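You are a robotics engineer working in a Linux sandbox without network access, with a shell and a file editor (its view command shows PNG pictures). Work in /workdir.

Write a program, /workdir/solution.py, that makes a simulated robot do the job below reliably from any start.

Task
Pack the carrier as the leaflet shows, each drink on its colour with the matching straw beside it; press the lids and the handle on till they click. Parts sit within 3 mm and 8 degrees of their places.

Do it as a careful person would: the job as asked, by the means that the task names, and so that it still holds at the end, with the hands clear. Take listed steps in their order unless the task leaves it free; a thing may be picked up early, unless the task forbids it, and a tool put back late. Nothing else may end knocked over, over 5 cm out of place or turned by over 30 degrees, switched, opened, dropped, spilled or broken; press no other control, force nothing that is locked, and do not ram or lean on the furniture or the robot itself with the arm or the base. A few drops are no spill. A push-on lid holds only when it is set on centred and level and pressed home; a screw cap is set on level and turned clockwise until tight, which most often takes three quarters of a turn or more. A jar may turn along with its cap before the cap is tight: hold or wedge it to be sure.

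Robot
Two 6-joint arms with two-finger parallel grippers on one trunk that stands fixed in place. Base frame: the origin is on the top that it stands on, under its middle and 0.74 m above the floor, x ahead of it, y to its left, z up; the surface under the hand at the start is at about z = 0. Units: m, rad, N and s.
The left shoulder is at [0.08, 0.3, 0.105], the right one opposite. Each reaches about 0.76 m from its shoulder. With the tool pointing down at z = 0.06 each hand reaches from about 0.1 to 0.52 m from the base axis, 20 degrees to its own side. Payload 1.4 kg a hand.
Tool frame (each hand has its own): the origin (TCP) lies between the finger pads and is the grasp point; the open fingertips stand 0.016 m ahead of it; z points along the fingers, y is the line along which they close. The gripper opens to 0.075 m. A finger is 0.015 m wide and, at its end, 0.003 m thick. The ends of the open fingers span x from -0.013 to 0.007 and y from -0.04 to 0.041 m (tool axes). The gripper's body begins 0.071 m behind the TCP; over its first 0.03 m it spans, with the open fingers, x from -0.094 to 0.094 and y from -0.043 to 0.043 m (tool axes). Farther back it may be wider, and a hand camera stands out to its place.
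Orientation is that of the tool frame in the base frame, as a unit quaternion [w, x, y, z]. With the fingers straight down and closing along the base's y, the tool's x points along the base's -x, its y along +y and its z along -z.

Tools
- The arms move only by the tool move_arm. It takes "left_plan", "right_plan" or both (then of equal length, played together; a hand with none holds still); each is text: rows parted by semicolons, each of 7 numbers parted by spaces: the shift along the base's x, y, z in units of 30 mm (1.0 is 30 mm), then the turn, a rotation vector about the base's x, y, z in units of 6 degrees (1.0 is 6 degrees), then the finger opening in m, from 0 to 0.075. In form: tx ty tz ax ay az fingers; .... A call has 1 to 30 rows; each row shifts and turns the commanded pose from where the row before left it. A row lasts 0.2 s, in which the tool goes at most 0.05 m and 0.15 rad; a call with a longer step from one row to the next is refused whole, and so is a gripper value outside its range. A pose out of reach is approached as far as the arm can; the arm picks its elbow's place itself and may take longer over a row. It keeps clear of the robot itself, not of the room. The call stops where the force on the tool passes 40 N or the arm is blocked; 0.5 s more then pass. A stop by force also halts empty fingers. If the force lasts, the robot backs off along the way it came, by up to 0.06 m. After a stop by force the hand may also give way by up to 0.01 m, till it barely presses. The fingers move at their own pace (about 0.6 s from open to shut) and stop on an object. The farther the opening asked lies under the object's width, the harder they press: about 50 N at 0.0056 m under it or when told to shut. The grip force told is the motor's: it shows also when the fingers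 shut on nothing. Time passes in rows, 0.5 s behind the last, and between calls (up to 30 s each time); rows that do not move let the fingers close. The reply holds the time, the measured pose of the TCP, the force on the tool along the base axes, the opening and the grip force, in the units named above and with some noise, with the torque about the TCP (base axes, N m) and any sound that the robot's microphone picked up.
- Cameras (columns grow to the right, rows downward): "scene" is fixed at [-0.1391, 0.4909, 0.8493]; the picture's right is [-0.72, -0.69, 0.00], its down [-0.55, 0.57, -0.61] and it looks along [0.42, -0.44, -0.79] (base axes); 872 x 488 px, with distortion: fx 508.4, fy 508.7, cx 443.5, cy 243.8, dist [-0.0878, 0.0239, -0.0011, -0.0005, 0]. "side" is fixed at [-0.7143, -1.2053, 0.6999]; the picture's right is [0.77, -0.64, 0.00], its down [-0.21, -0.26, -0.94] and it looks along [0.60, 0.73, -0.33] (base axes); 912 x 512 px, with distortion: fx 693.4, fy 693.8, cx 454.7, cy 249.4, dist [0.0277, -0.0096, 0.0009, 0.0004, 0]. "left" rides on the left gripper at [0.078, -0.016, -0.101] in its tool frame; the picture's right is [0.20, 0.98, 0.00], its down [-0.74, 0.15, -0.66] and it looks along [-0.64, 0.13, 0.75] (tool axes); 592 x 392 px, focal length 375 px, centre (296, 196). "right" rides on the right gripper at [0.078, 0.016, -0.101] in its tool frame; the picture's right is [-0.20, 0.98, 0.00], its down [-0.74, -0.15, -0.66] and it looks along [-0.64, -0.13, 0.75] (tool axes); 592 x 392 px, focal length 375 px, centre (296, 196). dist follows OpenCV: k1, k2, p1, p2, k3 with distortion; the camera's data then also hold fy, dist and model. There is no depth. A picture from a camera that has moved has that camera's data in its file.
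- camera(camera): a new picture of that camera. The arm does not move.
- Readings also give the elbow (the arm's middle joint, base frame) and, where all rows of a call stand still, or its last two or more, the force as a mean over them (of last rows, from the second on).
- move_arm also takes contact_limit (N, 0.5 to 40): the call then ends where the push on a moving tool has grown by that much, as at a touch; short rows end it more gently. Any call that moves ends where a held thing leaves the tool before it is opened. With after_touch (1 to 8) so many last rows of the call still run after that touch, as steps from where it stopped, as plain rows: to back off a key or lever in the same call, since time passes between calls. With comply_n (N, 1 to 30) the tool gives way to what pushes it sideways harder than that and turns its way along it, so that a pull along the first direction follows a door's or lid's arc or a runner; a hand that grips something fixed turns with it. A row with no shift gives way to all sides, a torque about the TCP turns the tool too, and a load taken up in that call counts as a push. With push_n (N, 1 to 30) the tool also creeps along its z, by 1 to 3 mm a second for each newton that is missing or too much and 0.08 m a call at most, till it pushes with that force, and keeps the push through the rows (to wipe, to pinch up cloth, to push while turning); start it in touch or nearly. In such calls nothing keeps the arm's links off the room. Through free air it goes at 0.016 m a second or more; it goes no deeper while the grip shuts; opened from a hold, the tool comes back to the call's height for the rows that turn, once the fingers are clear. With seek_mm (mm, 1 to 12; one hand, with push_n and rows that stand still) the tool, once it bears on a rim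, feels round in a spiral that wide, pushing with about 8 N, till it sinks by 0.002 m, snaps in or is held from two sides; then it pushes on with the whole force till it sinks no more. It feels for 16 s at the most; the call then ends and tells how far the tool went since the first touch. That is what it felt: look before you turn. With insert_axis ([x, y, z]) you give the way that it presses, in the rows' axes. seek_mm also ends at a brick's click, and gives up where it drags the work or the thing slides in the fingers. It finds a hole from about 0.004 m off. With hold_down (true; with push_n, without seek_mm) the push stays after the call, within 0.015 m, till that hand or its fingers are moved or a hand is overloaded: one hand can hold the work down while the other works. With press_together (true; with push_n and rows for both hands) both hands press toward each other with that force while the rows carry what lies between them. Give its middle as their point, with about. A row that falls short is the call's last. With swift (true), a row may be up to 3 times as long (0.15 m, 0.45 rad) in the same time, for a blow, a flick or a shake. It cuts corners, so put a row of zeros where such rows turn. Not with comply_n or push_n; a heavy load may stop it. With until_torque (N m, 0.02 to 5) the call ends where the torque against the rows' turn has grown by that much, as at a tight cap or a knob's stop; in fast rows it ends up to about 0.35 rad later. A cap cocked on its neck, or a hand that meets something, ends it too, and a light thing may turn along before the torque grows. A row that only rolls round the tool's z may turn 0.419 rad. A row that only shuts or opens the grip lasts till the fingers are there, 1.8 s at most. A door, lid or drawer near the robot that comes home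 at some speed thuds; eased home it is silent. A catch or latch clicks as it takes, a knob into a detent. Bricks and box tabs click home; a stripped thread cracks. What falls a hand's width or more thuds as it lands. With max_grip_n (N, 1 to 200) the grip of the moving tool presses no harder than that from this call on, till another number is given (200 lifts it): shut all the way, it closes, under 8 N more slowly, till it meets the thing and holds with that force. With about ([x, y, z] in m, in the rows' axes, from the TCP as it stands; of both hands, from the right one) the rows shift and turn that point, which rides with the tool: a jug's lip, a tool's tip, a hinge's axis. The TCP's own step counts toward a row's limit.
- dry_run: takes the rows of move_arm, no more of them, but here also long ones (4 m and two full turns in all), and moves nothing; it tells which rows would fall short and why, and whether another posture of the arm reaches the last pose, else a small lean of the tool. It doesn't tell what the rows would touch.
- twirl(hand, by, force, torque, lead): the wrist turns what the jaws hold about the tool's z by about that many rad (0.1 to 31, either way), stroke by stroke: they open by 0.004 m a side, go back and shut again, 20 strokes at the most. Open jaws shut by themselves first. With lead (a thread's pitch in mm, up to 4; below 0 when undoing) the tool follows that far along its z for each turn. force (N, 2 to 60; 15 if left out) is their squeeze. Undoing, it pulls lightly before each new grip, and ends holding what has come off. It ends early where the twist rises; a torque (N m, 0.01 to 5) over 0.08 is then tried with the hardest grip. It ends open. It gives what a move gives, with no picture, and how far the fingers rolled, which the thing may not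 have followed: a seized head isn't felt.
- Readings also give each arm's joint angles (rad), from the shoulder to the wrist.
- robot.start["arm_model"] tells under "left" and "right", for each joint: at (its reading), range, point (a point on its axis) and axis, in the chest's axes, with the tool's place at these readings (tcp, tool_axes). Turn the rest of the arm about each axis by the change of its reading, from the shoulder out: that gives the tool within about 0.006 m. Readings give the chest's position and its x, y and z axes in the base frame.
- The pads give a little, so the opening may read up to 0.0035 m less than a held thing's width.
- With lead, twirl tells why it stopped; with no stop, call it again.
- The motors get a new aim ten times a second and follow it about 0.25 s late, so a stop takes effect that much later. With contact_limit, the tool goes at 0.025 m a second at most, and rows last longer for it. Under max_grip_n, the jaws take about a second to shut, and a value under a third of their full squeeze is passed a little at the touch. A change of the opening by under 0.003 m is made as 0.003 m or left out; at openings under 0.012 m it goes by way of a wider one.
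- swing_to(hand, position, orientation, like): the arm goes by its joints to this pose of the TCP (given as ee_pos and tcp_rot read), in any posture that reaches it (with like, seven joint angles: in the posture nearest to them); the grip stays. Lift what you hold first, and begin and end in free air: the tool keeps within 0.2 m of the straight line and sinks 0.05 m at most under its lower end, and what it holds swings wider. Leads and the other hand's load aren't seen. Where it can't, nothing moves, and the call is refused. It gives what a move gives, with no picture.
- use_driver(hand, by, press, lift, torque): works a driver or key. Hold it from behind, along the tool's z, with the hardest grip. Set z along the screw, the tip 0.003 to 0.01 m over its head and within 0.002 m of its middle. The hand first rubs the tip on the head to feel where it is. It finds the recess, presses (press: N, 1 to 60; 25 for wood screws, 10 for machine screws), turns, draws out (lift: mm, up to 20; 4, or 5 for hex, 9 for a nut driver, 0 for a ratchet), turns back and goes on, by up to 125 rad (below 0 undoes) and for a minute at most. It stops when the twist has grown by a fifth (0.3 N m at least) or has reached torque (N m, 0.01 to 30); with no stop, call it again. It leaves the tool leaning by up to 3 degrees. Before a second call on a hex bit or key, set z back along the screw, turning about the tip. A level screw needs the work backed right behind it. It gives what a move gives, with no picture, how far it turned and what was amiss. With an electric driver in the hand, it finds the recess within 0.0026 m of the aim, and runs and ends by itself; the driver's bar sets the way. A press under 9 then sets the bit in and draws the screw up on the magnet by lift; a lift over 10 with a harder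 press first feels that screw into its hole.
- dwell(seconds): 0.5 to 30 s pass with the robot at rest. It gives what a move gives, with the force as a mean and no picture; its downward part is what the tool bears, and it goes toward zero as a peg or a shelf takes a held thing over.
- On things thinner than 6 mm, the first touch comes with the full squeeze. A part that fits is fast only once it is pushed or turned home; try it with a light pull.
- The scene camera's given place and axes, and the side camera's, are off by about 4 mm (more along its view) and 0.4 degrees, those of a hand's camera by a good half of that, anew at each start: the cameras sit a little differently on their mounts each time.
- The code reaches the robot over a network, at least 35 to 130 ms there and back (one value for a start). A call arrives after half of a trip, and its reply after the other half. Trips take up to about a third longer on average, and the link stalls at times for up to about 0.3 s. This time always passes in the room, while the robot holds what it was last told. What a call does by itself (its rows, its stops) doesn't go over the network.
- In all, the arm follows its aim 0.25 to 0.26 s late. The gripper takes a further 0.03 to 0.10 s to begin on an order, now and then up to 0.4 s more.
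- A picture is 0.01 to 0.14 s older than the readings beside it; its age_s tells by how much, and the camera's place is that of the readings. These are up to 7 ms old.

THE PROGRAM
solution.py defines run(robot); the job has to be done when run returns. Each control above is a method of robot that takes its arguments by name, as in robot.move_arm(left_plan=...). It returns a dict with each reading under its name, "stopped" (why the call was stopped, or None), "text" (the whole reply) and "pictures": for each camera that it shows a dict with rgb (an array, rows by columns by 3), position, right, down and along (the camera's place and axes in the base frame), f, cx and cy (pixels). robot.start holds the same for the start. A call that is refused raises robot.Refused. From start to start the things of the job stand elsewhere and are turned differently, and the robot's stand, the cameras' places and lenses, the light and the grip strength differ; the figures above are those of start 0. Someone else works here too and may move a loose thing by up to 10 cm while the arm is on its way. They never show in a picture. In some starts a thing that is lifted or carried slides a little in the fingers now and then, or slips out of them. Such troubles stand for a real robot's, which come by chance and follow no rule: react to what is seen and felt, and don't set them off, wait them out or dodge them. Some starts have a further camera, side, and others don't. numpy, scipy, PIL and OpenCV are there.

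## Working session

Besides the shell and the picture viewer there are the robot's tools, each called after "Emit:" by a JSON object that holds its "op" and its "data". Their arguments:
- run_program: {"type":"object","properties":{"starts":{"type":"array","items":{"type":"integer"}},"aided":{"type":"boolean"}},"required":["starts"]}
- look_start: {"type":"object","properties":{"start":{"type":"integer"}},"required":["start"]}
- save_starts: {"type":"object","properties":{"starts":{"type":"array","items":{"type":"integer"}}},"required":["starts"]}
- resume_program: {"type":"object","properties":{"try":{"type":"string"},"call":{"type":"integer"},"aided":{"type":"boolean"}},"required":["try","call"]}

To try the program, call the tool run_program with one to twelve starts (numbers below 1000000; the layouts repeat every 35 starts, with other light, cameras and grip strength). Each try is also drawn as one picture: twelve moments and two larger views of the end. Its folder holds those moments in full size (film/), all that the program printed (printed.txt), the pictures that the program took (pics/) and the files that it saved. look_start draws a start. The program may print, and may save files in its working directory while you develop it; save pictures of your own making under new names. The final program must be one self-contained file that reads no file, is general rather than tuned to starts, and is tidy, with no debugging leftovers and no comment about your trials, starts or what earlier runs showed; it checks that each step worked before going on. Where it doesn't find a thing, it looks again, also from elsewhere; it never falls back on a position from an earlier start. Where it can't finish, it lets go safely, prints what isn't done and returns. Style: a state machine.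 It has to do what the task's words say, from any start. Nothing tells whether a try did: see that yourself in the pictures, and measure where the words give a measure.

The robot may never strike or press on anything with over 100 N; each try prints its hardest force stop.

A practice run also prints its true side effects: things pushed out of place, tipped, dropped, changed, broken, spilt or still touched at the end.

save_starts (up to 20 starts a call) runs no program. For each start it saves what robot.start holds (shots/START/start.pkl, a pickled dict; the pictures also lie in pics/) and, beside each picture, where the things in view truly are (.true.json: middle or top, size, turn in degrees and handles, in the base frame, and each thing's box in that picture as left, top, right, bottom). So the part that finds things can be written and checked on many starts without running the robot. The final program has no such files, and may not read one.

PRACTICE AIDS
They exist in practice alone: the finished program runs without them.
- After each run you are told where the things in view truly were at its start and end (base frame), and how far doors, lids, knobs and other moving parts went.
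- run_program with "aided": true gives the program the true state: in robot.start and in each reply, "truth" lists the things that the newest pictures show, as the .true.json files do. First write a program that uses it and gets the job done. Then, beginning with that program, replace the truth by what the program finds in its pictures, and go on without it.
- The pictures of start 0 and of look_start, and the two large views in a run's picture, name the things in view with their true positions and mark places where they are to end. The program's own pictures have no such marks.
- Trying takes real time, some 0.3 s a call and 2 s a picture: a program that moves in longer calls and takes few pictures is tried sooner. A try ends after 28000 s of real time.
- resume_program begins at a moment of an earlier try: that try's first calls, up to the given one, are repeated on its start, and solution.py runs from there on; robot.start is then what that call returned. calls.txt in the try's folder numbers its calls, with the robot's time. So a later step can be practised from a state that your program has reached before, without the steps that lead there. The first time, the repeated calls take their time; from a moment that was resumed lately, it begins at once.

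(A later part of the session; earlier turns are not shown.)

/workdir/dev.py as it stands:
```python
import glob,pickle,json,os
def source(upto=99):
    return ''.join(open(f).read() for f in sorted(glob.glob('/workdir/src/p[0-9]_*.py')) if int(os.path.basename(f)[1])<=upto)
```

```bash
cd /workdir && cat src/p6_plan* src/p7_pilot*
```

```text
# ---------------------------------------------------------------- planning

LEAFLET_FOOT, LEAFLET_LEAN, BACK_WALL = 0.515, 30 * DEG, 0.70
TALLEST = 0.16
JOINT_WEIGHTS = np.array([0.35, 0.35, 0.35, 0.2, 0.2, 0.12])
BACK_OFF, JAW_ROOM = 0.06, 0.02
HOVER = 0.014       # over a seat's rim at the end of a carry
PARKED = {"left": np.array([55, -20, 95, 45, 0, 0]) * DEG, "right": np.array([-55, -20, 95, 45, 0, 0]) * DEG}


def room_gap(points):
    """Distance from the leaflet, which leans behind the work, and from the wall."""
    x, z = points[..., 0], points[..., 2]
    return np.minimum((LEAFLET_FOOT - x) * np.cos(LEAFLET_LEAN) + z * np.sin(LEAFLET_LEAN), BACK_WALL - x)


def spheres(centres, radii):
    """Points on the skin of spheres."""
    ways = unit(BALL.skin[::3])
    return (centres[:, None] + np.reshape(radii, (-1, 1, 1)) * ways).reshape(-1, 3)


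class Space:
    """What one arm has to keep clear of, as things stand; an arm that is ignored counts as parked.
    On its ways it also keeps over `floor`, and leaves room for the held part to droop."""

    def __init__(self, belief, arm, opening, held=None, ignore=(), floor=0.0, droop=0.0, ground=TRAY * MM):
        self.belief, self.arm, self.floor = belief, arm, floor
        self.base = belief.base(arm)
        self.limits = arm.limits + belief.part(arm, OFFSET)
        self.bodies = hand_bodies(arm.side, opening)
        self.held = None if held is None else inverse(belief.where(arm)) @ belief.where(held)
        self.max_tilt = held.kind.max_tilt if held else np.pi
        if held:
            self.bodies += [(solid, self.held) for solid in held.kind.solids]
            self.bodies += [(held.kind.solids[0], self.held @ pose(-droop * UP))] * (droop > 0)
        corners = [apply(local, solid.corners[::len(solid.corners) // 30 + 1]) for solid, local in self.bodies]
        self.corners = np.vstack(corners)
        self.table = np.repeat([0.02 if solid in PALMS[arm.side] else ground for solid, _ in self.bodies], [len(part) for part in corners])
        large = [spheres(np.linspace((0, 0, 0), (0, 0, 0.6), 25), 0.04), spheres(np.linspace(arm.base - 0.08 * UP, arm.base + 0.04 * UP, 4), 0.063)]
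        small = [apply(where, solid.skin) for solid, where in belief.empty_stands]
        for thing in belief.known():
            if thing is not held and thing.parent is not arm:
                solids = thing.kind.stand * thing.in_stand if thing in ignore else thing.solids
                small += [apply(belief.where(thing), solid.skin) for solid in solids]
        for other in belief.arms:
            if other is not arm:
                q = PARKED[other.side] if other in ignore else belief.joints(other)
                large.append(spheres(apply(belief.base(other), link_spheres(q)), LINK_RADII + 0.02))
                large += [apply(belief.base(other) @ forward(q)[0] @ where, solid.skin + 0.02 * unit(solid.skin - solid.middle))
                          for solid, where in hand_bodies(other.side, other.opening)]
        small, large = np.vstack([np.zeros((1, 3)), *small]), np.vstack(large)
        points = np.vstack([small[thinned(small, 7 * MM)], large[thinned(large, 20 * MM)]])
        self.obstacles = cKDTree(points[points[:, 2] > 0.012])

    def joints(self, tools):
        return backward(inverse(self.base) @ tools)

    def tools(self, q):
        return self.base @ forward(q)[0]

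    def play(self, q):
        """Distance from the nearest joint limit; negative out of reach."""
        return np.nan_to_num(np.minimum(q - self.limits[0], self.limits[1] - q).min(-1), nan=-1.0)

    def height(self, q):
        """The height of the lowest point of the hand and its load."""
        return apply(self.tools(q), self.corners)[..., 2].min(-1)

    def clearance(self, q, far=0.025):
        """Distance from the nearest obstacle, up to `far`, for a list of postures."""
        if len(q) > 200:
            return np.concatenate([self.clearance(q[k:k + 200], far) for k in range(0, len(q), 200)])
        tools, links = self.tools(q), apply(self.base, link_spheres(q))[:, 7:]
        gaps = self.obstacles.query(links, distance_upper_bound=LINK_RADII.max() + far)[0]
        result = (np.minimum(np.minimum(gaps, room_gap(links)), links[..., 2]) - LINK_RADII[7:]).min(1, initial=far)
        corners = apply(tools, self.corners)
        result = np.minimum(result, np.minimum(corners[..., 2] - self.table, room_gap(corners)).min(1))
        for solid, local in self.bodies:
            where = tools @ local
            middles = cKDTree(apply(where, solid.middle[None])[:, 0])
            pairs = middles.sparse_distance_matrix(self.obstacles, solid.radius + far, output_type="ndarray")
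            rows = pairs["i"]
            points = np.einsum("ni,nij->nj", self.obstacles.data[pairs["j"]] - where[rows, :3, 3], where[rows, :3, :3])
            near = (np.abs(points - solid.middle) < np.ptp(solid.corners, axis=0) / 2 + far).all(1)
            np.minimum.at(result, rows[near], solid.gap(points[near]))
        return result

    def effort(self, tools, least=2.5 * MM):
        """The cost of passing through poses (..., stage, 4, 4); infinite where one is out of reach or too tight."""
        q = self.joints(tools)
        play = self.play(q).min(-1)
        usable = play > 0.05
        gap = np.full(play.shape, -1.0)
        if usable.any():
            gap[usable] = self.clearance(q[usable].reshape(-1, 6), 0.016).reshape(usable.sum(), -1).min(1)
        strain = np.nan_to_num(0.3 * q[..., 0, 4] ** 2 + 0.08 * q[..., 0, 5] ** 2 + 2 * (0.9 - q[..., 2].min(-1)).clip(0) ** 2)
        return np.where(gap > least, 3 * (1 - gap / 0.016).clip(0) ** 2 + 2 * (1 - play / 0.2).clip(0) ** 2 + strain, np.inf)

    def levelled(self, q):
        """The postures, changed where need be so that a part that is held upright isn't tilted too far."""
        if self.held is None or (self.belief.where(self.arm) @ self.held)[2, 2] < np.cos(self.max_tilt + 20 * DEG):
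            return q
        parts = self.tools(q) @ self.held
        excess = (np.arccos(parts[:, 2, 2].clip(-1, 1)) - 0.6 * self.max_tilt).clip(0)
        parts[:, :3, :3] = pose(turn=unit(np.cross(parts[:, :3, 2], UP)) * excess[:, None])[:, :3, :3] @ parts[:, :3, :3]
        return self.joints(parts @ inverse(self.held))

    def route(self, start, goal):
        """Via points from one posture to another, with as wide a margin as can be found; None if there is no way."""
        if self.play(goal) < 0 or self.clearance(goal[None])[0] < 0:
            return None
        for margin, rounds in ((0.022, 4), (0.014, 5), (0.008, 8)):
            via = Road(self, np.array([start, goal]), margin).search(rounds)
            if via is not None:
                return via
        return None

    def viewpoints(self, targets, weights, distances, shuns=None):
        """Postures from which the camera sees much of the weighted target points, best first."""
        count, weights = 12000, weights / weights.sum()
        aims = targets[RANDOM.choice(len(targets), count, p=weights)]
        height, bearing = RANDOM.uniform(20 * DEG, 88 * DEG, count), RANDOM.uniform(0, 2 * np.pi, count)
        along = -np.c_[np.cos(height) * np.cos(bearing), np.cos(height) * np.sin(bearing), np.sin(height)]
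        right = unit(np.cross(along, RANDOM.normal(size=(count, 3))))
        cameras = frame(right, np.cross(along, right), along, aims - along * RANDOM.uniform(*distances, (count, 1))) @ about(X_AXIS, -12 * DEG)
        q = self.joints(cameras @ inverse(self.arm.mount))
        usable = np.nonzero((self.play(q) > 0.1) & (np.abs(q[:, 4]) < 1.0) & (np.abs(q[:, 0]) < 1.7))[0]
        usable = usable[self.height(q[usable]) > self.floor + 0.02][:600]
        if not len(usable):
            return []
        usable = usable[self.clearance(q[usable]) > 0.024]
        q, cameras = q[usable], cameras[usable]
        seen = apply(inverse(cameras), targets)
        across, down = np.moveaxis(seen[..., :2] / seen[..., 2:].clip(0.01), -1, 0)
        framed = (np.abs(across) < 0.7) & (down > -0.45) & ((down < -0.17) | (np.abs(across) < 0.2) & (down < 0.3))
        framed &= norm(seen, axis=2) < 1.3 * distances[1]
        worth = 1 / (1 + norm((q - self.belief.joints(self.arm)) * JOINT_WEIGHTS, axis=1))
        if shuns is not None:
            worth *= 0.3 + norm(np.cross(unit(targets.mean(0) - cameras[:, :3, 3]), shuns), axis=1) ** 2
        best = np.argsort(-(framed @ weights) * worth)[:25]
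        bodies = self.belief.bodies([self.arm])
        shown = np.array([(framed[k] & ~hidden(targets + 0.02 * unit(cameras[k, :3, 3] - targets), bodies, 0.0, eye=cameras[k, :3, 3])) @ weights
                          for k in best])
        return [(shown[k] * worth[best[k]], q[best[k]]) for k in np.argsort(-shown * worth[best]) if shown[k] > 0]


def joint_distance(a, b):
    return norm((a - b) * JOINT_WEIGHTS, axis=-1)


class Road:
    """The search for a way between two postures: a tree grows from each end, mostly upward, until the two can be joined.
    The margin shrinks near an end that is itself tighter."""

    def __init__(self, space, ends, margin):
        self.space, self.ends, self.margin = space, ends, margin
        self.end_tools, self.end_gaps, self.end_heights = space.tools(ends), space.clearance(ends), space.height(ends)
        self.least_upright = -1.0
        if space.held is not None:
            tilt = np.arccos((self.end_tools @ space.held)[:, 2, 2].clip(-1, 1)).max()
            self.least_upright = np.cos(min(np.pi, max(space.max_tilt, tilt + 3 * DEG)))

    def free(self, q):
        tools = self.space.tools(q)
        away = norm(tools[:, None, :3, 3] - self.end_tools[:, :3, 3], axis=2) + 0.05 * norm(q[:, None] - self.ends, axis=2)
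        needed = np.minimum(self.margin, (self.end_gaps - 2 * MM + 5 * self.margin * away).min(1))
        upright = self.space.held is None or (tools @ self.space.held)[:, 2, 2] >= self.least_upright
        high = self.space.height(q) >= np.minimum(self.space.floor, (self.end_heights - 3 * MM + 0.4 * away).min(1))
        return upright & high & (self.space.clearance(q, self.margin) >= needed)

    def open(self, starts, stops):
        """Which straight ways are free; checked ever more finely while they still seem so."""
        result, pieces = np.ones(len(starts), bool), joint_distance(starts, stops) / 0.009
        for count in 2 ** np.arange(1, 9):
            rows = np.nonzero(result & (pieces > count / 2))[0]
            if len(rows):
                q = starts[rows, None] + (np.arange(1, count, 2) / count)[:, None] * (stops - starts)[rows, None]
                result[rows] = self.free(q.reshape(-1, 6)).reshape(len(rows), -1).all(1)
        return result

    def grow(self, paths, aim):
        """Adds paths that go one step farther than those there are."""
        parents = [paths[k] for k in RANDOM.integers(len(paths), size=150) * (RANDOM.random(150) < 0.8)]
        tips = np.array([path[-1] for path in parents])
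        size, lift, share = RANDOM.random((3, len(tips), 1))
        q = tips + size * (RANDOM.normal(size=tips.shape) * 0.03 / JOINT_WEIGHTS - 0.6 * lift * np.eye(6)[1] + share ** 3 * (aim - tips))
        q = self.space.levelled(q)
        rows = np.nonzero(self.space.play(q) > min(0.04, self.space.play(self.ends).min()))[0]
        rows = rows[self.free(q[rows])][:40] if len(rows) else rows
        paths += [np.vstack([parents[k], q[k]]) for k in rows[self.open(tips[rows], q[rows])]]

    def search(self, rounds):
        trees, tried = [[end[None]] for end in self.ends], np.zeros((1, 1), bool)
        for _ in range(rounds):
            out, back = (np.array([path[-1] for path in paths]) for paths in trees)
            costs = [np.array([(joint_distance(path[1:], path[:-1]) + 0.02).sum() for path in paths]) for paths in trees]
            totals = np.add.outer(*costs) + joint_distance(out[:, None], back)
            tried = np.pad(tried, [(0, len(out) - tried.shape[0]), (0, len(back) - tried.shape[1])])
            order = np.argsort(totals, axis=None)
            order = order[~tried.flat[order]]
            order = order[np.unique((np.linspace(0, 1, 120) ** 2 * (len(order) - 1)).astype(int))] if len(order) else order
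            for first in range(0, len(order), 15):
                a, b = np.unravel_index(order[first:first + 15], totals.shape)
                tried[a, b] = True
                for k in np.nonzero(self.open(out[a], back[b]))[0]:
                    return self.shortened(np.vstack([trees[0][a[k]], trees[1][b[k]][::-1]]))
            for paths, aim in zip(trees, self.ends[::-1]):
                self.grow(paths, aim)
        return None

    def shortened(self, path):
        """The via points that can't be left out."""
        via, here = [], 0
        while here < len(path) - 1:
            ahead = path[here + 2:]
            here += 1 + np.nonzero(np.r_[True, self.open(np.broadcast_to(path[here], ahead.shape), ahead)])[0][-1]
            via.append(path[here])
        return np.array(via)


def holds(kind, shallow):
    """All ways to hold a part: (tool pose in the part, grip, cost). Shallow ones keep the fingertips off the table under a fallen part."""
    result = []
    signs, backs = (1,) if kind.round else (1, -1), (0, 5, 8, 11, 13.5) if shallow else (0,)
    for grip, sign, angle, back in itertools.product(kind.grips, signs, np.arange(-180, 180, 7.5) * DEG, backs):
        y = sign * grip.axis
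        z = -UP if abs(y[2]) < 0.5 else X_AXIS
        tool = frame(np.cross(y, z), y, z, np.multiply(grip.point, MM)) @ about(Y_AXIS, -angle) @ pose(-back * MM * UP)
        gaps = (solid.gap(apply(inverse(tool @ where), kind.skin)).min() for solid, where in hand_bodies("left", jaw_room(grip)))
        if tool[2, 2] < 0.2 and min(gaps) > 0.5 * MM:
            lean = np.arccos(-tool[2, 2])
            result.append((tool, grip, grip.cost + 0.4 * back + (lean / kind.easy_lean) ** 2 * (2 if tool[2, 0] > 0 else 1)))
    return result


def jaw_room(grip):
    """The opening with which the fingers go round a part."""
    return min(OPEN, grip.width * MM + JAW_ROOM)


def spins(kind):
    return about(UP, np.arange(0, 360, 15 if kind.round else 180) * DEG)


def lift_height(thing):
    return 0.02 + thing.kind.droop + (thing.kind.depth if thing.kind.stand or isinstance(thing.parent, Thing) else 0.005)


def pick_stages(tools, lift):
    """The poses that a hand passes through to take a part at the tool poses given."""
    return np.stack([tools, tools @ pose(-BACK_OFF * UP), tools @ pose(-BACK_OFF / 2 * UP), pose(lift * UP) @ tools], -3)


@dataclass
class Plan:
    """Who takes a part, how (the tool's pose in the part's frame) and where to. With no grip, the shut fingers only press on it."""
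    arm: Arm
    hold: np.ndarray
    grip: Grip
    goal: Seat

    @property
    def opening(self):
        return jaw_room(self.grip) if self.grip else 0.0


def best_push(belief, thing, seat, whim=0.0):
    """The most upright way to set the shut fingertips on top of a part; None if there is none."""
    tip, near, far = np.array(FINGER_CUTS[0][:3]) * MM
    leans = np.arange(-40, 41, 5) * DEG
    edges = np.outer(np.where(leans > 0, near, far), X_AXIS) + tip * UP
    tools = pose(thing.kind.crown * UP) @ about(UP, np.arange(0, 360, 10) * DEG)[:, None] @ about(Y_AXIS, np.pi - leans) @ pose(-edges)
    stages = pose(np.outer([0, BACK_OFF / 2], UP)) @ (belief.where(thing) @ tools)[:, :, None]
    costs = np.array([Space(belief, arm, 0.0, ignore=[thing, *belief.arms]).effort(stages) for arm in belief.arms])
    costs += (leans / (20 * DEG)) ** 2 + whim * RANDOM.random(costs.shape)
    k, *tool = np.unravel_index(costs.argmin(), costs.shape)
    return Plan(belief.arms[k], tools[tuple(tool)], None, seat) if np.isfinite(costs.min()) else None


def free_spots(belief, thing):
    """Poses in which a part could stand on a tray, among the places that other parts have left."""
    places = np.array([other.home.local[:3, 3] for other in belief.things if other.home and not other.kind.stand]).reshape(-1, 3)
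    first, second = np.nonzero(np.triu(norm(places[:, None] - places, axis=2) < 0.14))
    places = (places[first] + places[second]) / 2
    if not len(places):
        return np.zeros((0, 4, 4))
    turns = about(UP, np.arange(0, 180, 180 if thing.kind.round else 15) * DEG)
    spots = (pose(places[thinned(places, 0.02)])[:, None] @ turns).reshape(-1, 4, 4)
    on_tray = cKDTree(places[:, :2]).query(apply(spots, thing.kind.foot)[..., :2])[0].max(1) < 0.034
    others = Space(belief, belief.arms[0], OPEN, ignore=[thing, *belief.arms]).obstacles
    return spots[on_tray & (others.query(apply(spots, thing.kind.skin))[0].min(1) > 0.02)]


def best_plan(belief, thing, seat, whim=0.0):
    """The best way to bring a part to its seat, or to a spot from which a better grip can; None if there is none.
    `whim` varies the choice."""
    kind = thing.kind
    choices = [(arm, *hold) for arm in belief.arms for hold in holds(kind, belief.lies(thing))]
    tools, dislike = (np.array([choice[column] for choice in choices]) for column in (1, 3))
    dislike = dislike + whim * RANDOM.random(len(choices))

    def efforts(poses, wanted, lift, room, ground=TRAY * MM):
        result = np.full((len(choices), len(poses)), np.inf)
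        for arm, grip in itertools.product(belief.arms, kind.grips):
            rows = wanted & [choice[0] is arm and choice[2] is grip for choice in choices]
            if rows.any():
                space = Space(belief, arm, min(OPEN, grip.width * MM + room), ignore=[thing, *belief.arms], ground=ground)
                result[rows] = space.effort(pick_stages(poses @ tools[rows, None], lift))
        return result

    everyone = np.ones(len(choices), bool)
    turns = spins(kind) if kind.round else np.eye(4)[None]
    lowest = apply(belief.where(thing), kind.skin)[:, 2].min()
    picks = efforts(belief.where(thing) @ turns, everyone, lift_height(thing), JAW_ROOM, lowest.clip(-TRAY * MM, TRAY * MM))
    takes = dislike + picks.min(1)
    puts = efforts(belief.where(seat) @ spins(kind), everyone, kind.depth + kind.droop + HOVER, JAW_ROOM / 2).min(1)
    totals, goals = (takes + puts)[:, None], [seat]
    detour, pardon = (30, 0) if kind.stand else (1.5, 0.7)     # a part that needs a stand is set down only if it must be
    spots = free_spots(belief, thing) if totals.min() > detour + 1 and thing.parent is None else []
    if len(spots):
        relays = efforts((spots[:, None] @ spins(kind)).reshape(-1, 4, 4), np.isfinite(takes) | np.isfinite(puts), lift_height(thing), JAW_ROOM)
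        relays = relays.reshape(len(choices), len(spots), -1).min(2)
        totals = np.c_[totals, detour + (takes - pardon * dislike)[:, None] + relays + ((dislike + puts)[:, None] + relays).min(0)]
        goals += [Seat(None, spot, FLAT_DEPTH) for spot in spots]
    if not np.isfinite(totals).any():
        return None
    row, column = np.unravel_index(totals.argmin(), totals.shape)
    return Plan(choices[row][0], turns[picks[row].argmin()] @ tools[row], choices[row][2], goals[column])


# ---------------------------------------------------------------- moving by the belief

FAST, LADEN, SLOW = 0.16, 0.11, 0.04
LANDING_NOISE = np.array([2.0, 2.5, 3.0, 3.0, 2.5, 2.5]) / 1000
SMALLEST_STEP = np.array([4, 4, 8, 6, 4, 4]) / 1000
JOINT_SETS = np.array(list(itertools.product((0, 1), repeat=6)))[1:]


def best_joint_steps(rates, error):
    """The joint steps that leave the least error, given that a joint can't step finely and lands roughly."""
    designs = rates * JOINT_SETS[:, None]
    steps = np.linalg.solve(designs.swapaxes(1, 2) @ designs + np.eye(6) / 0.03 ** 2, (error @ designs)[..., None])[..., 0]
    steps = np.sign(steps) * np.maximum(np.abs(steps), SMALLEST_STEP) * JOINT_SETS
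    costs = ((steps @ rates.T - error) ** 2).sum(1) + JOINT_SETS @ (norm(rates, axis=0) * LANDING_NOISE) ** 2
    return steps[costs.argmin()]


class Pilot:
    """Moves the arms to true poses, as far as the belief knows them."""

    def __init__(self, belief):
        self.belief = belief
        self.floor = TALLEST      # ways are kept over this height

    def load(self, arm):
        return next((thing for thing in self.belief.things if thing.parent is arm), None)

    def space(self, arm, droop=0.0):
        return Space(self.belief, arm, arm.opening, self.load(arm), floor=self.floor, droop=droop)

    def travel(self, arm, goal):
        """Goes to a posture round all obstacles. False if there is no way."""
        load = self.load(arm)
        route = self.space(arm, load.kind.droop if load else 0.0).route(self.belief.joints(arm), goal)
        for posture in [] if route is None else route:
            arm.follow([self.belief.readings(arm, posture)], LADEN if load else FAST)
        return route is not None

    def slide(self, arm, tool, speed=SLOW):
        """Moves the tool in a straight line to a pose, or as far as it reaches."""
        start = self.belief.where(arm)
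        tools = start @ step(np.linspace(0, 1, 7)[1:, None] * twist_of(inverse(start) @ tool))
        path = backward(inverse(self.belief.base(arm)) @ tools)
        path = path[np.isfinite(path).all(1)]
        if len(path):
            arm.follow(self.belief.readings(arm, path), speed)

    def ease(self, arm, shift):
        """Shifts the tool by so much, or as far as the room round it doesn't get tighter."""
        space = self.space(arm)
        q = space.joints(pose(np.linspace(0, 1, 25)[:, None] * shift) @ self.belief.where(arm))
        q = q[np.logical_and.accumulate(np.isfinite(q).all(1))]
        if len(q):
            gaps = space.clearance(q)
            self.slide(arm, space.tools(q[np.logical_and.accumulate(gaps >= min(gaps[0] - 3 * MM, 2 * MM))][-1]))

    def levers(self, arm, point):
        """How each joint shifts a point of the tool and turns the tool, in the table's axes."""
        at = apply(self.belief.where(arm), np.array([point]))[0]
        return adjoint(pose(-at)) @ self.belief.rates(arm)[:, self.belief.slots[arm][OFFSET]]

    def dip(self, arm, point, depth):
        """Lowers a point of the tool by the shoulder alone. The other joints stay stuck, so it doesn't wander sideways."""
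        arm.follow([arm.q - depth / self.levers(arm, point)[2, 1] * np.eye(6)[1]], SLOW / 2)

    def before_dip(self, arm, tool, point, depth):
        """The pose from which a dip of that depth ends at the tool pose given."""
        at, lever = pose(apply(tool, np.array([point]))[0]), self.levers(arm, point)[:, 1]
        return at @ step(depth * lever / lever[2]) @ inverse(at) @ tool

    def error(self, arm, tool, point):
        """The shift of a point of the tool and the turn, in the table's axes, that lead to a pose."""
        now = self.belief.where(arm)
        return np.r_[((tool - now) @ [*point, 1])[:3], twist_of(tool @ inverse(now))[3:]]

    def settle(self, arm, tool, point, scale, tries=8):
        """Creeps until the error, multiplied by the matrix `scale`, is under one. Returns what is left of it."""
        for attempt in range(tries + 1):
            error = scale @ self.error(arm, tool, point)
            if norm(error) < 1 + 0.06 * attempt or attempt == tries:
                return norm(error)
            arm.creep(best_joint_steps(scale @ self.levers(arm, point), error))

    def strain(self, arm, point, force):
        """How far the joints' aims have to lead for a point of the tool to bear on something with a force (N, table's axes)."""
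        return force @ self.levers(arm, point)[:3] / STIFFNESS

    def park(self, arm):
        return np.abs(self.belief.joints(arm) - PARKED[arm.side]).max() < 0.15 or self.travel(arm, PARKED[arm.side])

    def inspect(self, arms, targets, distances, weights=None, shuns=None):
        """Has the best placed of the arms look at the target points. Returns that arm and its picture, or None."""
        weights = np.ones(len(targets)) if weights is None else weights
        choices = [(share, arm, q) for arm in arms for share, q in self.space(arm).viewpoints(targets, weights, distances, shuns)[:3]]
        for _, arm, q in sorted(choices, key=lambda choice: -choice[0]):
            if self.travel(arm, q):
                return arm, self.belief.look(arm)
        return None
```

```bash
cd /workdir && cat src/p8_job*; cat hook2.py; cat an50.py; cat mk.py
```

```text
# ---------------------------------------------------------------- the job

State = Enum("State", "RAISE SURVEY CHOOSE APPROACH GRASP LIFT CARRY ALIGN INSERT TOUCH PRESS WITHDRAW RELEASE CHECK RECOVER LET_GO INSPECT FINISH DONE")
TABLE_GRID = np.array([(x, y, z) for x in np.arange(0.1, 0.52, 0.04) for y in np.arange(-0.6, 0.75, 0.04) for z in (0.0, 0.09)])
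LID_SEAT = 78.5 * MM
MOST_STRAIN, LEAST_PRESS = 0.21, 20     # rad that a joint's aim may lead; N under which a click isn't to be expected
MOST_SETBACKS, MOST_LOOKS = 10, 40      # for one task; for one part that isn't found


@dataclass(eq=False)
class Task:
    """One seat to fill: the step of the leaflet and the parts that would do."""
    name: str
    step: int
    parts: list
    seat: Seat
    clicked: Thing = None
    setbacks: int = 0

    def __post_init__(self):
        for part in self.parts:
            part.seats.append(self.seat)


def leaflet():
    """All parts, and the tasks that the leaflet sets."""
    carrier = Thing("carrier", CARRIER)
    drinks = {colour: Thing(f"{colour} drink", drink(colour)) for colour in COLOURS}
    lids = [Thing(f"lid {k + 1}", LID) for k in range(len(COLOURS))]

    def into_carrier(step_number, thing, place):
        return Task(thing.name, step_number, [thing], Seat(carrier, pose(np.array([*place, FLOOR]) * MM), thing.kind.depth))

    tasks = [into_carrier(2, drinks[colour], WELLS[colour]) for colour in COLOURS]
    tasks += [Task(f"lid of the {colour} drink", 3, lids, Seat(drinks[colour], pose(LID_SEAT * UP), LID.depth)) for colour in COLOURS]
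    tasks += [into_carrier(4, Thing("bottle", BOTTLE), (107, 0)), into_carrier(4, Thing("ice pack", PACK), (0, 0))]
    tasks += [into_carrier(5, Thing(f"{colour} straw", straw(colour)), SOCKETS[colour]) for colour in COLOURS]
    tasks += [into_carrier(6, Thing("handle", HANDLE), (0, 0))]
    return [carrier] + list(dict.fromkeys(part for task in tasks for part in task.parts)), tasks


def tolerance(shift_mm, turn_deg):
    """The matrix that scales an error so that it is one at these sizes."""
    return np.sqrt(inverse(spread(shift_mm, turn_deg)))


class Job:
    """The state machine. Each state is a method that returns the next state."""

    def __init__(self, robot):
        self.arms = [Arm(robot, side) for side in JOINT_SIGN]
        things, self.tasks = leaflet()
        self.belief = Belief(self.arms, things)
        self.pilot = Pilot(self.belief)
        self.carrier = self.belief.carrier
        self.times_seen = np.zeros(len(TABLE_GRID))
        self.task = self.part = self.plan = self.arm = self.goal = None
        self.spin = np.eye(4)               # how the part is turned in its seat
        self.lift = 0.0
        self.entries = self.troubles = 0    # with the present grip
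        self.stray_setbacks = self.inspections = 0

    def run(self, state=State.RAISE):
        while state is not State.DONE:
            try:
                state = getattr(self, f"on_{state.name.lower()}")()
            except (Blocked, np.linalg.LinAlgError) as trouble:
                state = self.setback(trouble)
        for task in self.tasks:
            if not self.done(task):
                print(f"not done: {task.name}")

    # ---- helpers

    def setback(self, why, then=State.RECOVER):
        print(f"{self.task.name if self.task else 'looking round'}: {why}")
        self.troubles += 1
        if self.task:
            self.task.setbacks += 1
        else:
            self.stray_setbacks += 1
        return then if max(self.troubles, self.stray_setbacks) < 2 * MOST_SETBACKS else State.FINISH

    def sits(self, part, seat):
        sideways, up, tilt = self.belief.offset(part, seat)
        return sideways < 5 * MM and up < max(5 * MM, 0.4 * seat.depth) and tilt < 8 * DEG

    def done(self, task):
        return any(part.parent is task.seat.host and not part.missing and (task.clicked is part if part.kind.press else self.sits(part, task.seat))
                   for part in task.parts)

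    def spare_parts(self, task):
        """The parts that a task could be done with now."""
        host = task.seat.host
        ready = host.local is not None and not host.missing and (host is self.carrier or host.parent is self.carrier)
        return [part for part in task.parts if ready and part.local is not None and not part.missing and part.parent in (None, host)]

    def holding(self):
        return self.part is not None and self.part.parent is self.arm and self.arm.gripped > 0

    def clicked(self):
        if self.part.kind.press and self.goal is self.task.seat and "snap" in self.arm.heard:
            self.task.clicked = self.part
        return self.task.clicked is self.part

    def entered(self):
        """Whether the part in the hand has gone down into its goal."""
        sideways, up, tilt = self.belief.offset(self.part, self.goal)
        upright = self.belief.where(self.part)[2, 2] > np.cos(6 * DEG)
        return up < max(3.6 * MM, 0.3 * self.goal.depth) and (self.goal.host is None or sideways < 4 * MM and tilt < 5 * DEG and upright)

    def other_arm(self):
        return next(arm for arm in self.arms if arm is not self.arm)

    def grasp_pose(self, back=0.0):
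        return self.belief.where(self.part) @ self.plan.hold @ pose(-back * UP)

    def in_hand(self):
        return inverse(self.belief.where(self.arm)) @ self.belief.where(self.part)

    def seat_pose(self, height):
        """The tool's pose with the part that high over its goal."""
        return pose(height * UP) @ self.belief.where(self.goal) @ self.spin @ inverse(self.in_hand())

    def entry_pose(self):
        """The tool's pose just over the goal's rim, from which a dip takes the part in squarely."""
        return self.pilot.before_dip(self.arm, self.seat_pose(self.goal.depth - 2 * MM), self.in_hand()[:3, 3], 7 * MM)

    def look_at(self, parts):
        """Looks at parts from a new place."""
        targets = np.vstack([apply(self.belief.where(part), part.kind.skin[RANDOM.integers(len(part.kind.skin), size=30)]) for part in parts])
        self.pilot.inspect(self.arms, targets, (0.17, 0.32))

    def in_doubt(self):
        return self.goal.host is not None and norm(self.belief.doubt(self.part, self.goal.host)[:2]) > 0.9 * MM

    def look_from_aside(self):
        """Has the free hand look at the held part, at its foot above all, across the other camera's line of sight."""
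        skin, where = self.part.kind.skin, self.belief.where(self.part)
        shuns = unit(where[:3, 3] - self.belief.camera(self.arm)[:3, 3])
        for distances in ((0.15, 0.3), (0.25, 0.45)):
            if self.pilot.inspect([self.other_arm()], apply(where, skin), distances, np.exp(-skin[:, 2] / 0.03), shuns):
                break
        self.pilot.park(self.other_arm())

    def interest(self, wanted):
        """How much a look at each point of the table's grid is worth."""
        def near(things, radius):
            places = np.array([self.belief.where(thing)[:3, 3] for thing in things]).reshape(-1, 1, 3)
            return np.exp(-0.5 * (norm((TABLE_GRID - places)[..., :2], axis=2) / radius) ** 2).max(0, initial=0)

        if self.carrier.local is None:
            return np.exp(-np.abs(TABLE_GRID - [0.35, 0.1, 0]).sum(1) / 0.1) * 0.3 ** self.times_seen
        loose = [thing for thing in self.belief.known() if thing.parent is None and thing is not self.carrier]
        missing = [thing for thing in wanted if thing.missing]
        worth = 0.01 + any(thing.local is None for thing in wanted) * (0.15 + near(loose, 0.07))
        worth += 3 * near(missing, 0.06) + 0.3 * near(missing, 0.2)
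        worth += 3 * near([thing for thing in wanted if thing.local is not None and not thing.missing], 0.03)
        return worth * 0.3 ** self.times_seen

    # ---- states

    def on_raise(self):
        for arm in self.arms:
            arm.follow([arm.q - 0.5 * np.eye(6)[1]], LADEN)
            arm.set_jaws(OPEN)
        return State.SURVEY

    def on_survey(self):
        """Looks round until every part has been seen twice, and the carrier by both hands."""
        idle = [arm for arm in self.arms if self.pilot.load(arm) is None]
        blind = [arm for arm in idle if not self.belief.carrier_views[arm]]
        for thing in self.belief.things:
            thing.vain_looks = thing.vain_looks + 1 if not thing.found or thing is self.carrier and blind else 0
        wanted = [thing for thing in self.belief.things if 0 < thing.vain_looks <= MOST_LOOKS]
        self.pilot.floor = TALLEST if wanted else 0.0
        if not wanted:
            self.times_seen[:] = 0
            return State.CHOOSE
        if blind and self.carrier in wanted and self.carrier.local is not None and not self.carrier.missing:
            seen = self.pilot.inspect(blind, apply(self.belief.where(self.carrier), CARRIER.rims["rim"][0][::8]), (0.2, 0.32))
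        else:
            seen = self.pilot.inspect(idle, TABLE_GRID, (0.24, 0.38), self.interest(wanted))
        if seen:
            self.times_seen += self.belief.sees(*seen, TABLE_GRID)
        return State.SURVEY

    def on_choose(self):
        """Picks the next seat of the leaflet's current step, and the best way to fill it."""
        if self.holding():
            return State.CARRY
        self.task = self.part = None
        waiting = [task for task in self.tasks if task.setbacks < MOST_SETBACKS and self.spare_parts(task) and not self.done(task)]
        if not waiting:
            return State.INSPECT
        self.task = min(waiting, key=lambda task: (task.step, task.setbacks // 3, -self.belief.where(task.seat)[0, 3]))
        self.part = min(self.spare_parts(self.task), key=lambda part: self.belief.offset(part, self.task.seat)[0])
        whim = 0.5 * max(0, self.task.setbacks - 1)
        pushable = self.part.kind.crown and self.sits(self.part, self.task.seat) and self.task.setbacks % 4 != 3
        self.plan = pushable and best_push(self.belief, self.part, self.task.seat, whim) or best_plan(self.belief, self.part, self.task.seat, whim)
        self.troubles = 0
        if self.plan is None:
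            return self.setback("no grip reaches both the part and its seat", State.SURVEY)
        self.arm, self.goal = self.plan.arm, self.plan.goal
        self.arm.heard = ""
        self.belief.heed = [self.carrier, self.part, self.task.seat.host]
        return State.APPROACH if self.plan.grip else State.TOUCH

    def on_approach(self):
        """Brings the open fingers round the part, looking again at each stage."""
        arm, part = self.arm, self.part
        planned, first_look = self.belief.where(part), self.belief.looks + 1
        self.pilot.park(self.other_arm())
        arm.set_jaws(self.plan.opening)
        if not self.pilot.travel(arm, self.pilot.space(arm).joints(self.grasp_pose(BACK_OFF))):
            return self.setback("no way to the part", State.SURVEY)
        for back in (0.03, 0.0):
            self.belief.look(arm)
            part.missing |= back == 0 and part.parent is None and part.seen_at < first_look
            if part.missing or norm(apply(self.belief.where(part) - planned, part.kind.skin), axis=1).max() > 0.02:
                return self.setback("the part isn't where it was")
            if self.done(self.task):
                return State.RECOVER
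            self.pilot.slide(arm, self.grasp_pose(back))
        return State.GRASP

    def on_grasp(self):
        arm, part, grip = self.arm, self.part, self.plan.grip
        self.belief.look(arm)
        if norm(self.pilot.error(arm, self.grasp_pose(), np.zeros(3))[:3]) > 0.018:
            return self.setback("the part isn't between the fingers")
        axes = np.kron(np.eye(2), self.grasp_pose()[:3, :3].T)
        self.pilot.settle(arm, self.grasp_pose(), np.zeros(3), tolerance((1.8, 1.0, 1.8), (1.2, 3, 1.2)) @ axes)
        arm.set_jaws(0, part.kind.squeeze)
        if abs(arm.opening / MM - grip.width) > 6:
            part.missing = True
            return self.setback(f"the fingers closed to {arm.opening / MM:.0f} mm")
        resting = part.parent is self.goal.host and part.kind.press and self.sits(part, self.goal)
        self.spin = about(UP, np.pi * (self.belief.where(part)[:3, 0] @ self.belief.where(self.goal)[:3, 0] < 0))
        if part.kind.round:
            self.spin = about(UP, twist_of(inverse(self.belief.where(self.goal)) @ self.belief.where(part))[5])
        self.lift = lift_height(part)
        self.belief.leave_stand(part)
        self.belief.take(part, arm, grip)
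        arm.gripped, self.task.clicked, self.entries, self.troubles = arm.opening, None, 0, 0
        return State.PRESS if resting else State.LIFT

    def on_lift(self):
        self.pilot.slide(self.arm, pose(self.lift * UP) @ self.belief.where(self.arm))
        self.belief.look(self.arm)
        return State.CARRY

    def on_carry(self):
        """Takes the part to just over its goal, turned the way that leaves the hand most room."""
        if self.troubles >= 3:
            self.goal = self.part.home
        elif self.carrier.missing:
            return self.setback("the carrier isn't where it was", State.SURVEY)
        self.pilot.park(self.other_arm())
        space = Space(self.belief, self.arm, self.arm.opening + JAW_ROOM / 2, ignore=[self.part])
        turns, height = spins(self.part.kind), self.goal.depth + self.part.kind.droop + HOVER
        costs = space.effort(pick_stages(self.belief.where(self.goal) @ turns @ inverse(self.in_hand()), height), least=0.0)
        for k in np.argsort(costs)[:4]:
            self.spin = turns[k]
            if np.isfinite(costs[k]) and self.pilot.travel(self.arm, space.joints(self.seat_pose(height))):
                self.entries = 0
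                return State.ALIGN
        return self.setback("no way to the seat")

    def on_align(self):
        """Measures the part against its goal, with the other hand's camera too if need be, and centres it over the rim."""
        arm, part, goal = self.arm, self.part, self.goal
        self.belief.look(arm)
        sideways, _, tilt = self.belief.offset(part, goal)
        if goal.host and (self.carrier.missing or goal.host.missing) or sideways > 0.02 or tilt > 12 * DEG:
            return self.setback("the part isn't over its seat")
        self.pilot.slide(arm, self.entry_pose())
        self.belief.look(arm)
        if self.in_doubt() or self.entries > 0:
            self.look_from_aside()
        dither = pose(RANDOM.normal(size=3) * [1, 1, 0] * 0.8 * MM * (self.entries > 1))
        scale = tolerance((0.8, 0.8, 2.5), (1.5, 1.5, 10 if part.kind.round else 0.8))
        self.entries += 1
        left_over = self.pilot.settle(arm, dither @ self.entry_pose(), self.in_hand()[:3, 3], scale, tries=12)
        return State.INSERT if left_over < 1.5 + 0.5 * self.entries else State.WITHDRAW

    def on_insert(self):
        arm, part, goal = self.arm, self.part, self.goal
        self.pilot.dip(arm, self.in_hand()[:3, 3], self.belief.offset(part, goal)[1] - max(goal.depth - 14 * MM, -2 * MM))
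        if goal.depth > 0.01 and self.belief.offset(part, goal)[1] < goal.depth - 4 * MM:
            self.pilot.slide(arm, self.seat_pose(-3 * MM), SLOW / 2)
        self.belief.look(arm)
        if not self.entered() and self.in_doubt():
            self.look_from_aside()
        if self.entered():
            return State.PRESS if part.kind.press and goal is self.task.seat else State.RELEASE
        if goal.host and goal.depth > 0.01:
            self.belief.feel_rim(part, goal)
        return State.WITHDRAW

    def on_touch(self):
        """Sets the shut fingertips on a part that sits in its seat but hasn't clicked."""
        arm = self.arm

        def over(height):
            return pose(height * UP) @ self.grasp_pose()

        self.pilot.park(self.other_arm())
        arm.set_jaws(0, 25)
        if not self.pilot.travel(arm, self.pilot.space(arm).joints(over(BACK_OFF / 2))):
            return self.setback("no way to the part", State.SURVEY)
        self.belief.look(arm)
        self.pilot.slide(arm, over(8 * MM))
        self.belief.look(arm)
        if self.part.missing or not self.sits(self.part, self.goal):
            return self.setback("the part isn't where it was")
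        tip = apply(inverse(self.plan.hold), self.part.kind.crown * UP[None])[0]
        self.pilot.settle(arm, self.pilot.before_dip(arm, over(0), tip, 5 * MM), tip, tolerance((1.2, 1.2, 2.5), 5))
        self.pilot.dip(arm, tip, 7 * MM)
        return State.PRESS

    def on_press(self):
        """Presses ever harder until the click. Without one the part is let go, so that it settles, and is pressed another way."""
        arm = self.arm
        start, strain = arm.aim.copy(), self.pilot.strain(arm, self.in_hand()[:3, 3], -UP)
        most = min(self.part.kind.press, MOST_STRAIN / np.abs(strain).max())
        steps_left = 2
        for level in np.linspace(0.25, 1, 7) * most if most > LEAST_PRESS else []:
            arm.send(np.linspace(arm.aim, start + level * strain, 4)[1:])
            steps_left -= self.clicked()
            if not steps_left:
                break
        arm.relax()
        if self.clicked():
            return State.RELEASE
        self.belief.look(arm)
        return State.WITHDRAW if self.holding() and not self.entered() else State.RELEASE

    def on_withdraw(self):
        """Lifts a part off the rim for another try; a drink that it has tilted drops back."""
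        goal = self.goal
        self.pilot.slide(self.arm, pose((goal.depth + HOVER - self.belief.offset(self.part, goal)[1]) * UP) @ self.belief.where(self.arm))
        if goal.host and goal.host.seats:
            self.belief.give(goal.host, goal.host.seats[0])
        return State.ALIGN if self.entries < 4 else self.setback("the part doesn't go in")

    def on_release(self):
        arm = self.arm
        self.belief.give(self.part, self.goal)
        if self.plan.grip:
            arm.set_jaws(arm.opening + JAW_ROOM * (0.6 if self.goal.host else 1), self.part.kind.squeeze)
        self.pilot.slide(arm, self.belief.where(arm) @ pose(-BACK_OFF * UP))
        return State.CHECK

    def on_check(self):
        """Sees that the part is where it was left."""
        first_look = self.belief.looks + 1
        self.belief.look(self.arm)
        for _ in range(2):
            if self.part.seen_at < first_look:
                self.look_at([self.part])
        if self.done(self.task):
            return State.SURVEY
        if self.goal is not self.task.seat or self.sits(self.part, self.goal) and not self.part.missing:
            return self.setback("set down, to be taken up another way", State.SURVEY)
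        return self.setback("the part doesn't sit in its place", State.SURVEY)

    def on_recover(self):
        """Gets the hand clear after trouble."""
        if self.part is None:
            return State.SURVEY
        arm = self.arm
        arm.relax()
        if (self.holding() or not self.plan.grip) and self.clicked():
            return State.RELEASE
        if self.holding() and self.troubles >= 6:
            return State.LET_GO
        if self.holding():
            self.pilot.ease(arm, max(0.01, self.goal.depth + HOVER - self.belief.offset(self.part, self.goal)[1]) * UP)
            return State.SURVEY
        if self.part.parent is arm:
            self.belief.lose(self.part)
        arm.set_jaws(max(self.plan.opening, arm.opening + JAW_ROOM / 2))
        self.pilot.ease(arm, -BACK_OFF * self.belief.where(arm)[:3, 2])
        return State.SURVEY

    def on_let_go(self):
        """Lowers a part that can't be brought anywhere as far as it goes, and leaves it there."""
        if self.troubles < 8:
            self.pilot.ease(self.arm, -0.2 * UP)
        self.arm.set_jaws(self.plan.opening)
        return State.RECOVER

    def on_inspect(self):
        """Looks the packed carrier over once more."""
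        self.belief.heed, first_look = self.belief.things, self.belief.looks + 1
        done = [task for task in self.tasks if self.done(task)]
        self.inspections += 1
        for _ in range(4):
            unseen = [thing for thing in self.belief.things if thing.parent is not None and thing.seen_at < first_look]
            if unseen:
                self.look_at(unseen)
        return State.FINISH if self.inspections > 2 or all(self.done(task) for task in done) else State.SURVEY

    def on_finish(self):
        """Leaves both hands empty and clear of the work."""
        for arm in self.arms:
            with contextlib.suppress(Blocked):
                if arm.gripped:
                    self.pilot.ease(arm, -0.2 * UP)
                    arm.set_jaws(arm.opening + JAW_ROOM)
                    self.belief.lose(self.pilot.load(arm))
                self.pilot.park(arm)
        return State.DONE


def run(robot):
    Job(robot).run()

DROPS={};_dropped=[]
def HK(job,st,spy):
    if st is State.CARRY:
        k=job.part.kind.name;_dropped.append(k);key=(k,_dropped.count(k))
        if key not in DROPS:return
        p=job.pilot;arm=job.arm;frac=np.random.default_rng(int(abs(job.belief.where(job.carrier)[:2,3]).sum()*1e3)+len(_dropped)).uniform(*DROPS[key])
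        def travel(a,goal):
            if a is not arm:return Pilot.travel(p,a,goal)
            del p.travel
            route=p.space(a).route(p.belief.joints(a),goal)
            if route is None:return False
            K=np.vstack([p.belief.joints(a),route]);run=np.r_[0,joint_distance(K[1:],K[:-1]).cumsum()];at=frac*run[-1]
            for q in [q for q,r in zip(K[1:],run[1:]) if r<at]+[np.array([np.interp(at,run,c) for c in K.T])]:a.follow([p.belief.readings(a,q)],LADEN)
            LOG('DROP',k,frac,p.belief.where(job.part)[:3,3]*1000);g=a.gripped;a.set_jaws(a.opening+0.008);a.set_jaws(0,25);a.gripped=g;a.send(a.aim[None])
            return True
        p.travel=travel
# plan for fallen parts at random places
from rp import *
rng=np.random.default_rng(1)
for run in sys.argv[1:]:
  for name in ('ice pack','bottle','blue straw','handle'):
    for f in sorted(glob.glob(f'runs/{run}/st/*_LIFT.pkl')):
        j=load(f)['job']
        if j.task.name==name:break
    b=j.belief;t=j.part;out=''
    for k in range(4):
        while 1:
            a=rng.uniform(0.1,0.6);c=t.home.local[:3,3]*(1-a)+a*b.where(j.carrier)[:3,3]+rng.normal(size=3)*0.03;c[2]=0
            W=pose(c)@about(UP,rng.uniform(0,6.3))@t.kind.fallen;b.put(t,None,W,np.zeros((6,6)))
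            if Space(b,b.arms[0],OPEN,ignore=[t,*b.arms]).obstacles.query(apply(W,t.kind.skin))[0].min()>0.012 and apply(W,t.kind.skin)[:,0].max()<0.5:break
        t0=time.time();p=best_plan(b,t,j.task.seat)
        out+=' | '+('NONE' if p is None else '%s hold%.0f pick%.0f back%.0f z%d%s'%(p.arm.side[0],np.degrees(np.arccos(-p.hold[2,2])),np.degrees(np.arccos(-(W@p.hold)[2,2])),norm(p.hold[:3,3]/MM-p.grip.point),p.grip.point[2],'' if p.goal is j.task.seat else ' SPOT'))+' %.0fs'%(time.time()-t0)
    print(run,name,out,flush=True)
import sys
from dev import source
# python mk.py final | python mk.py dev "CFG overrides"
s=source(9)
if sys.argv[1]!='final': s+='\n# ======== dev tail\n'+open('/workdir/devlib.py').read()+open('/workdir/tail.py').read()+'\n'+'\n'.join(sys.argv[2:])+'\n'
open('/workdir/solution.py','w').write(s);compile(s,'s','exec')
```

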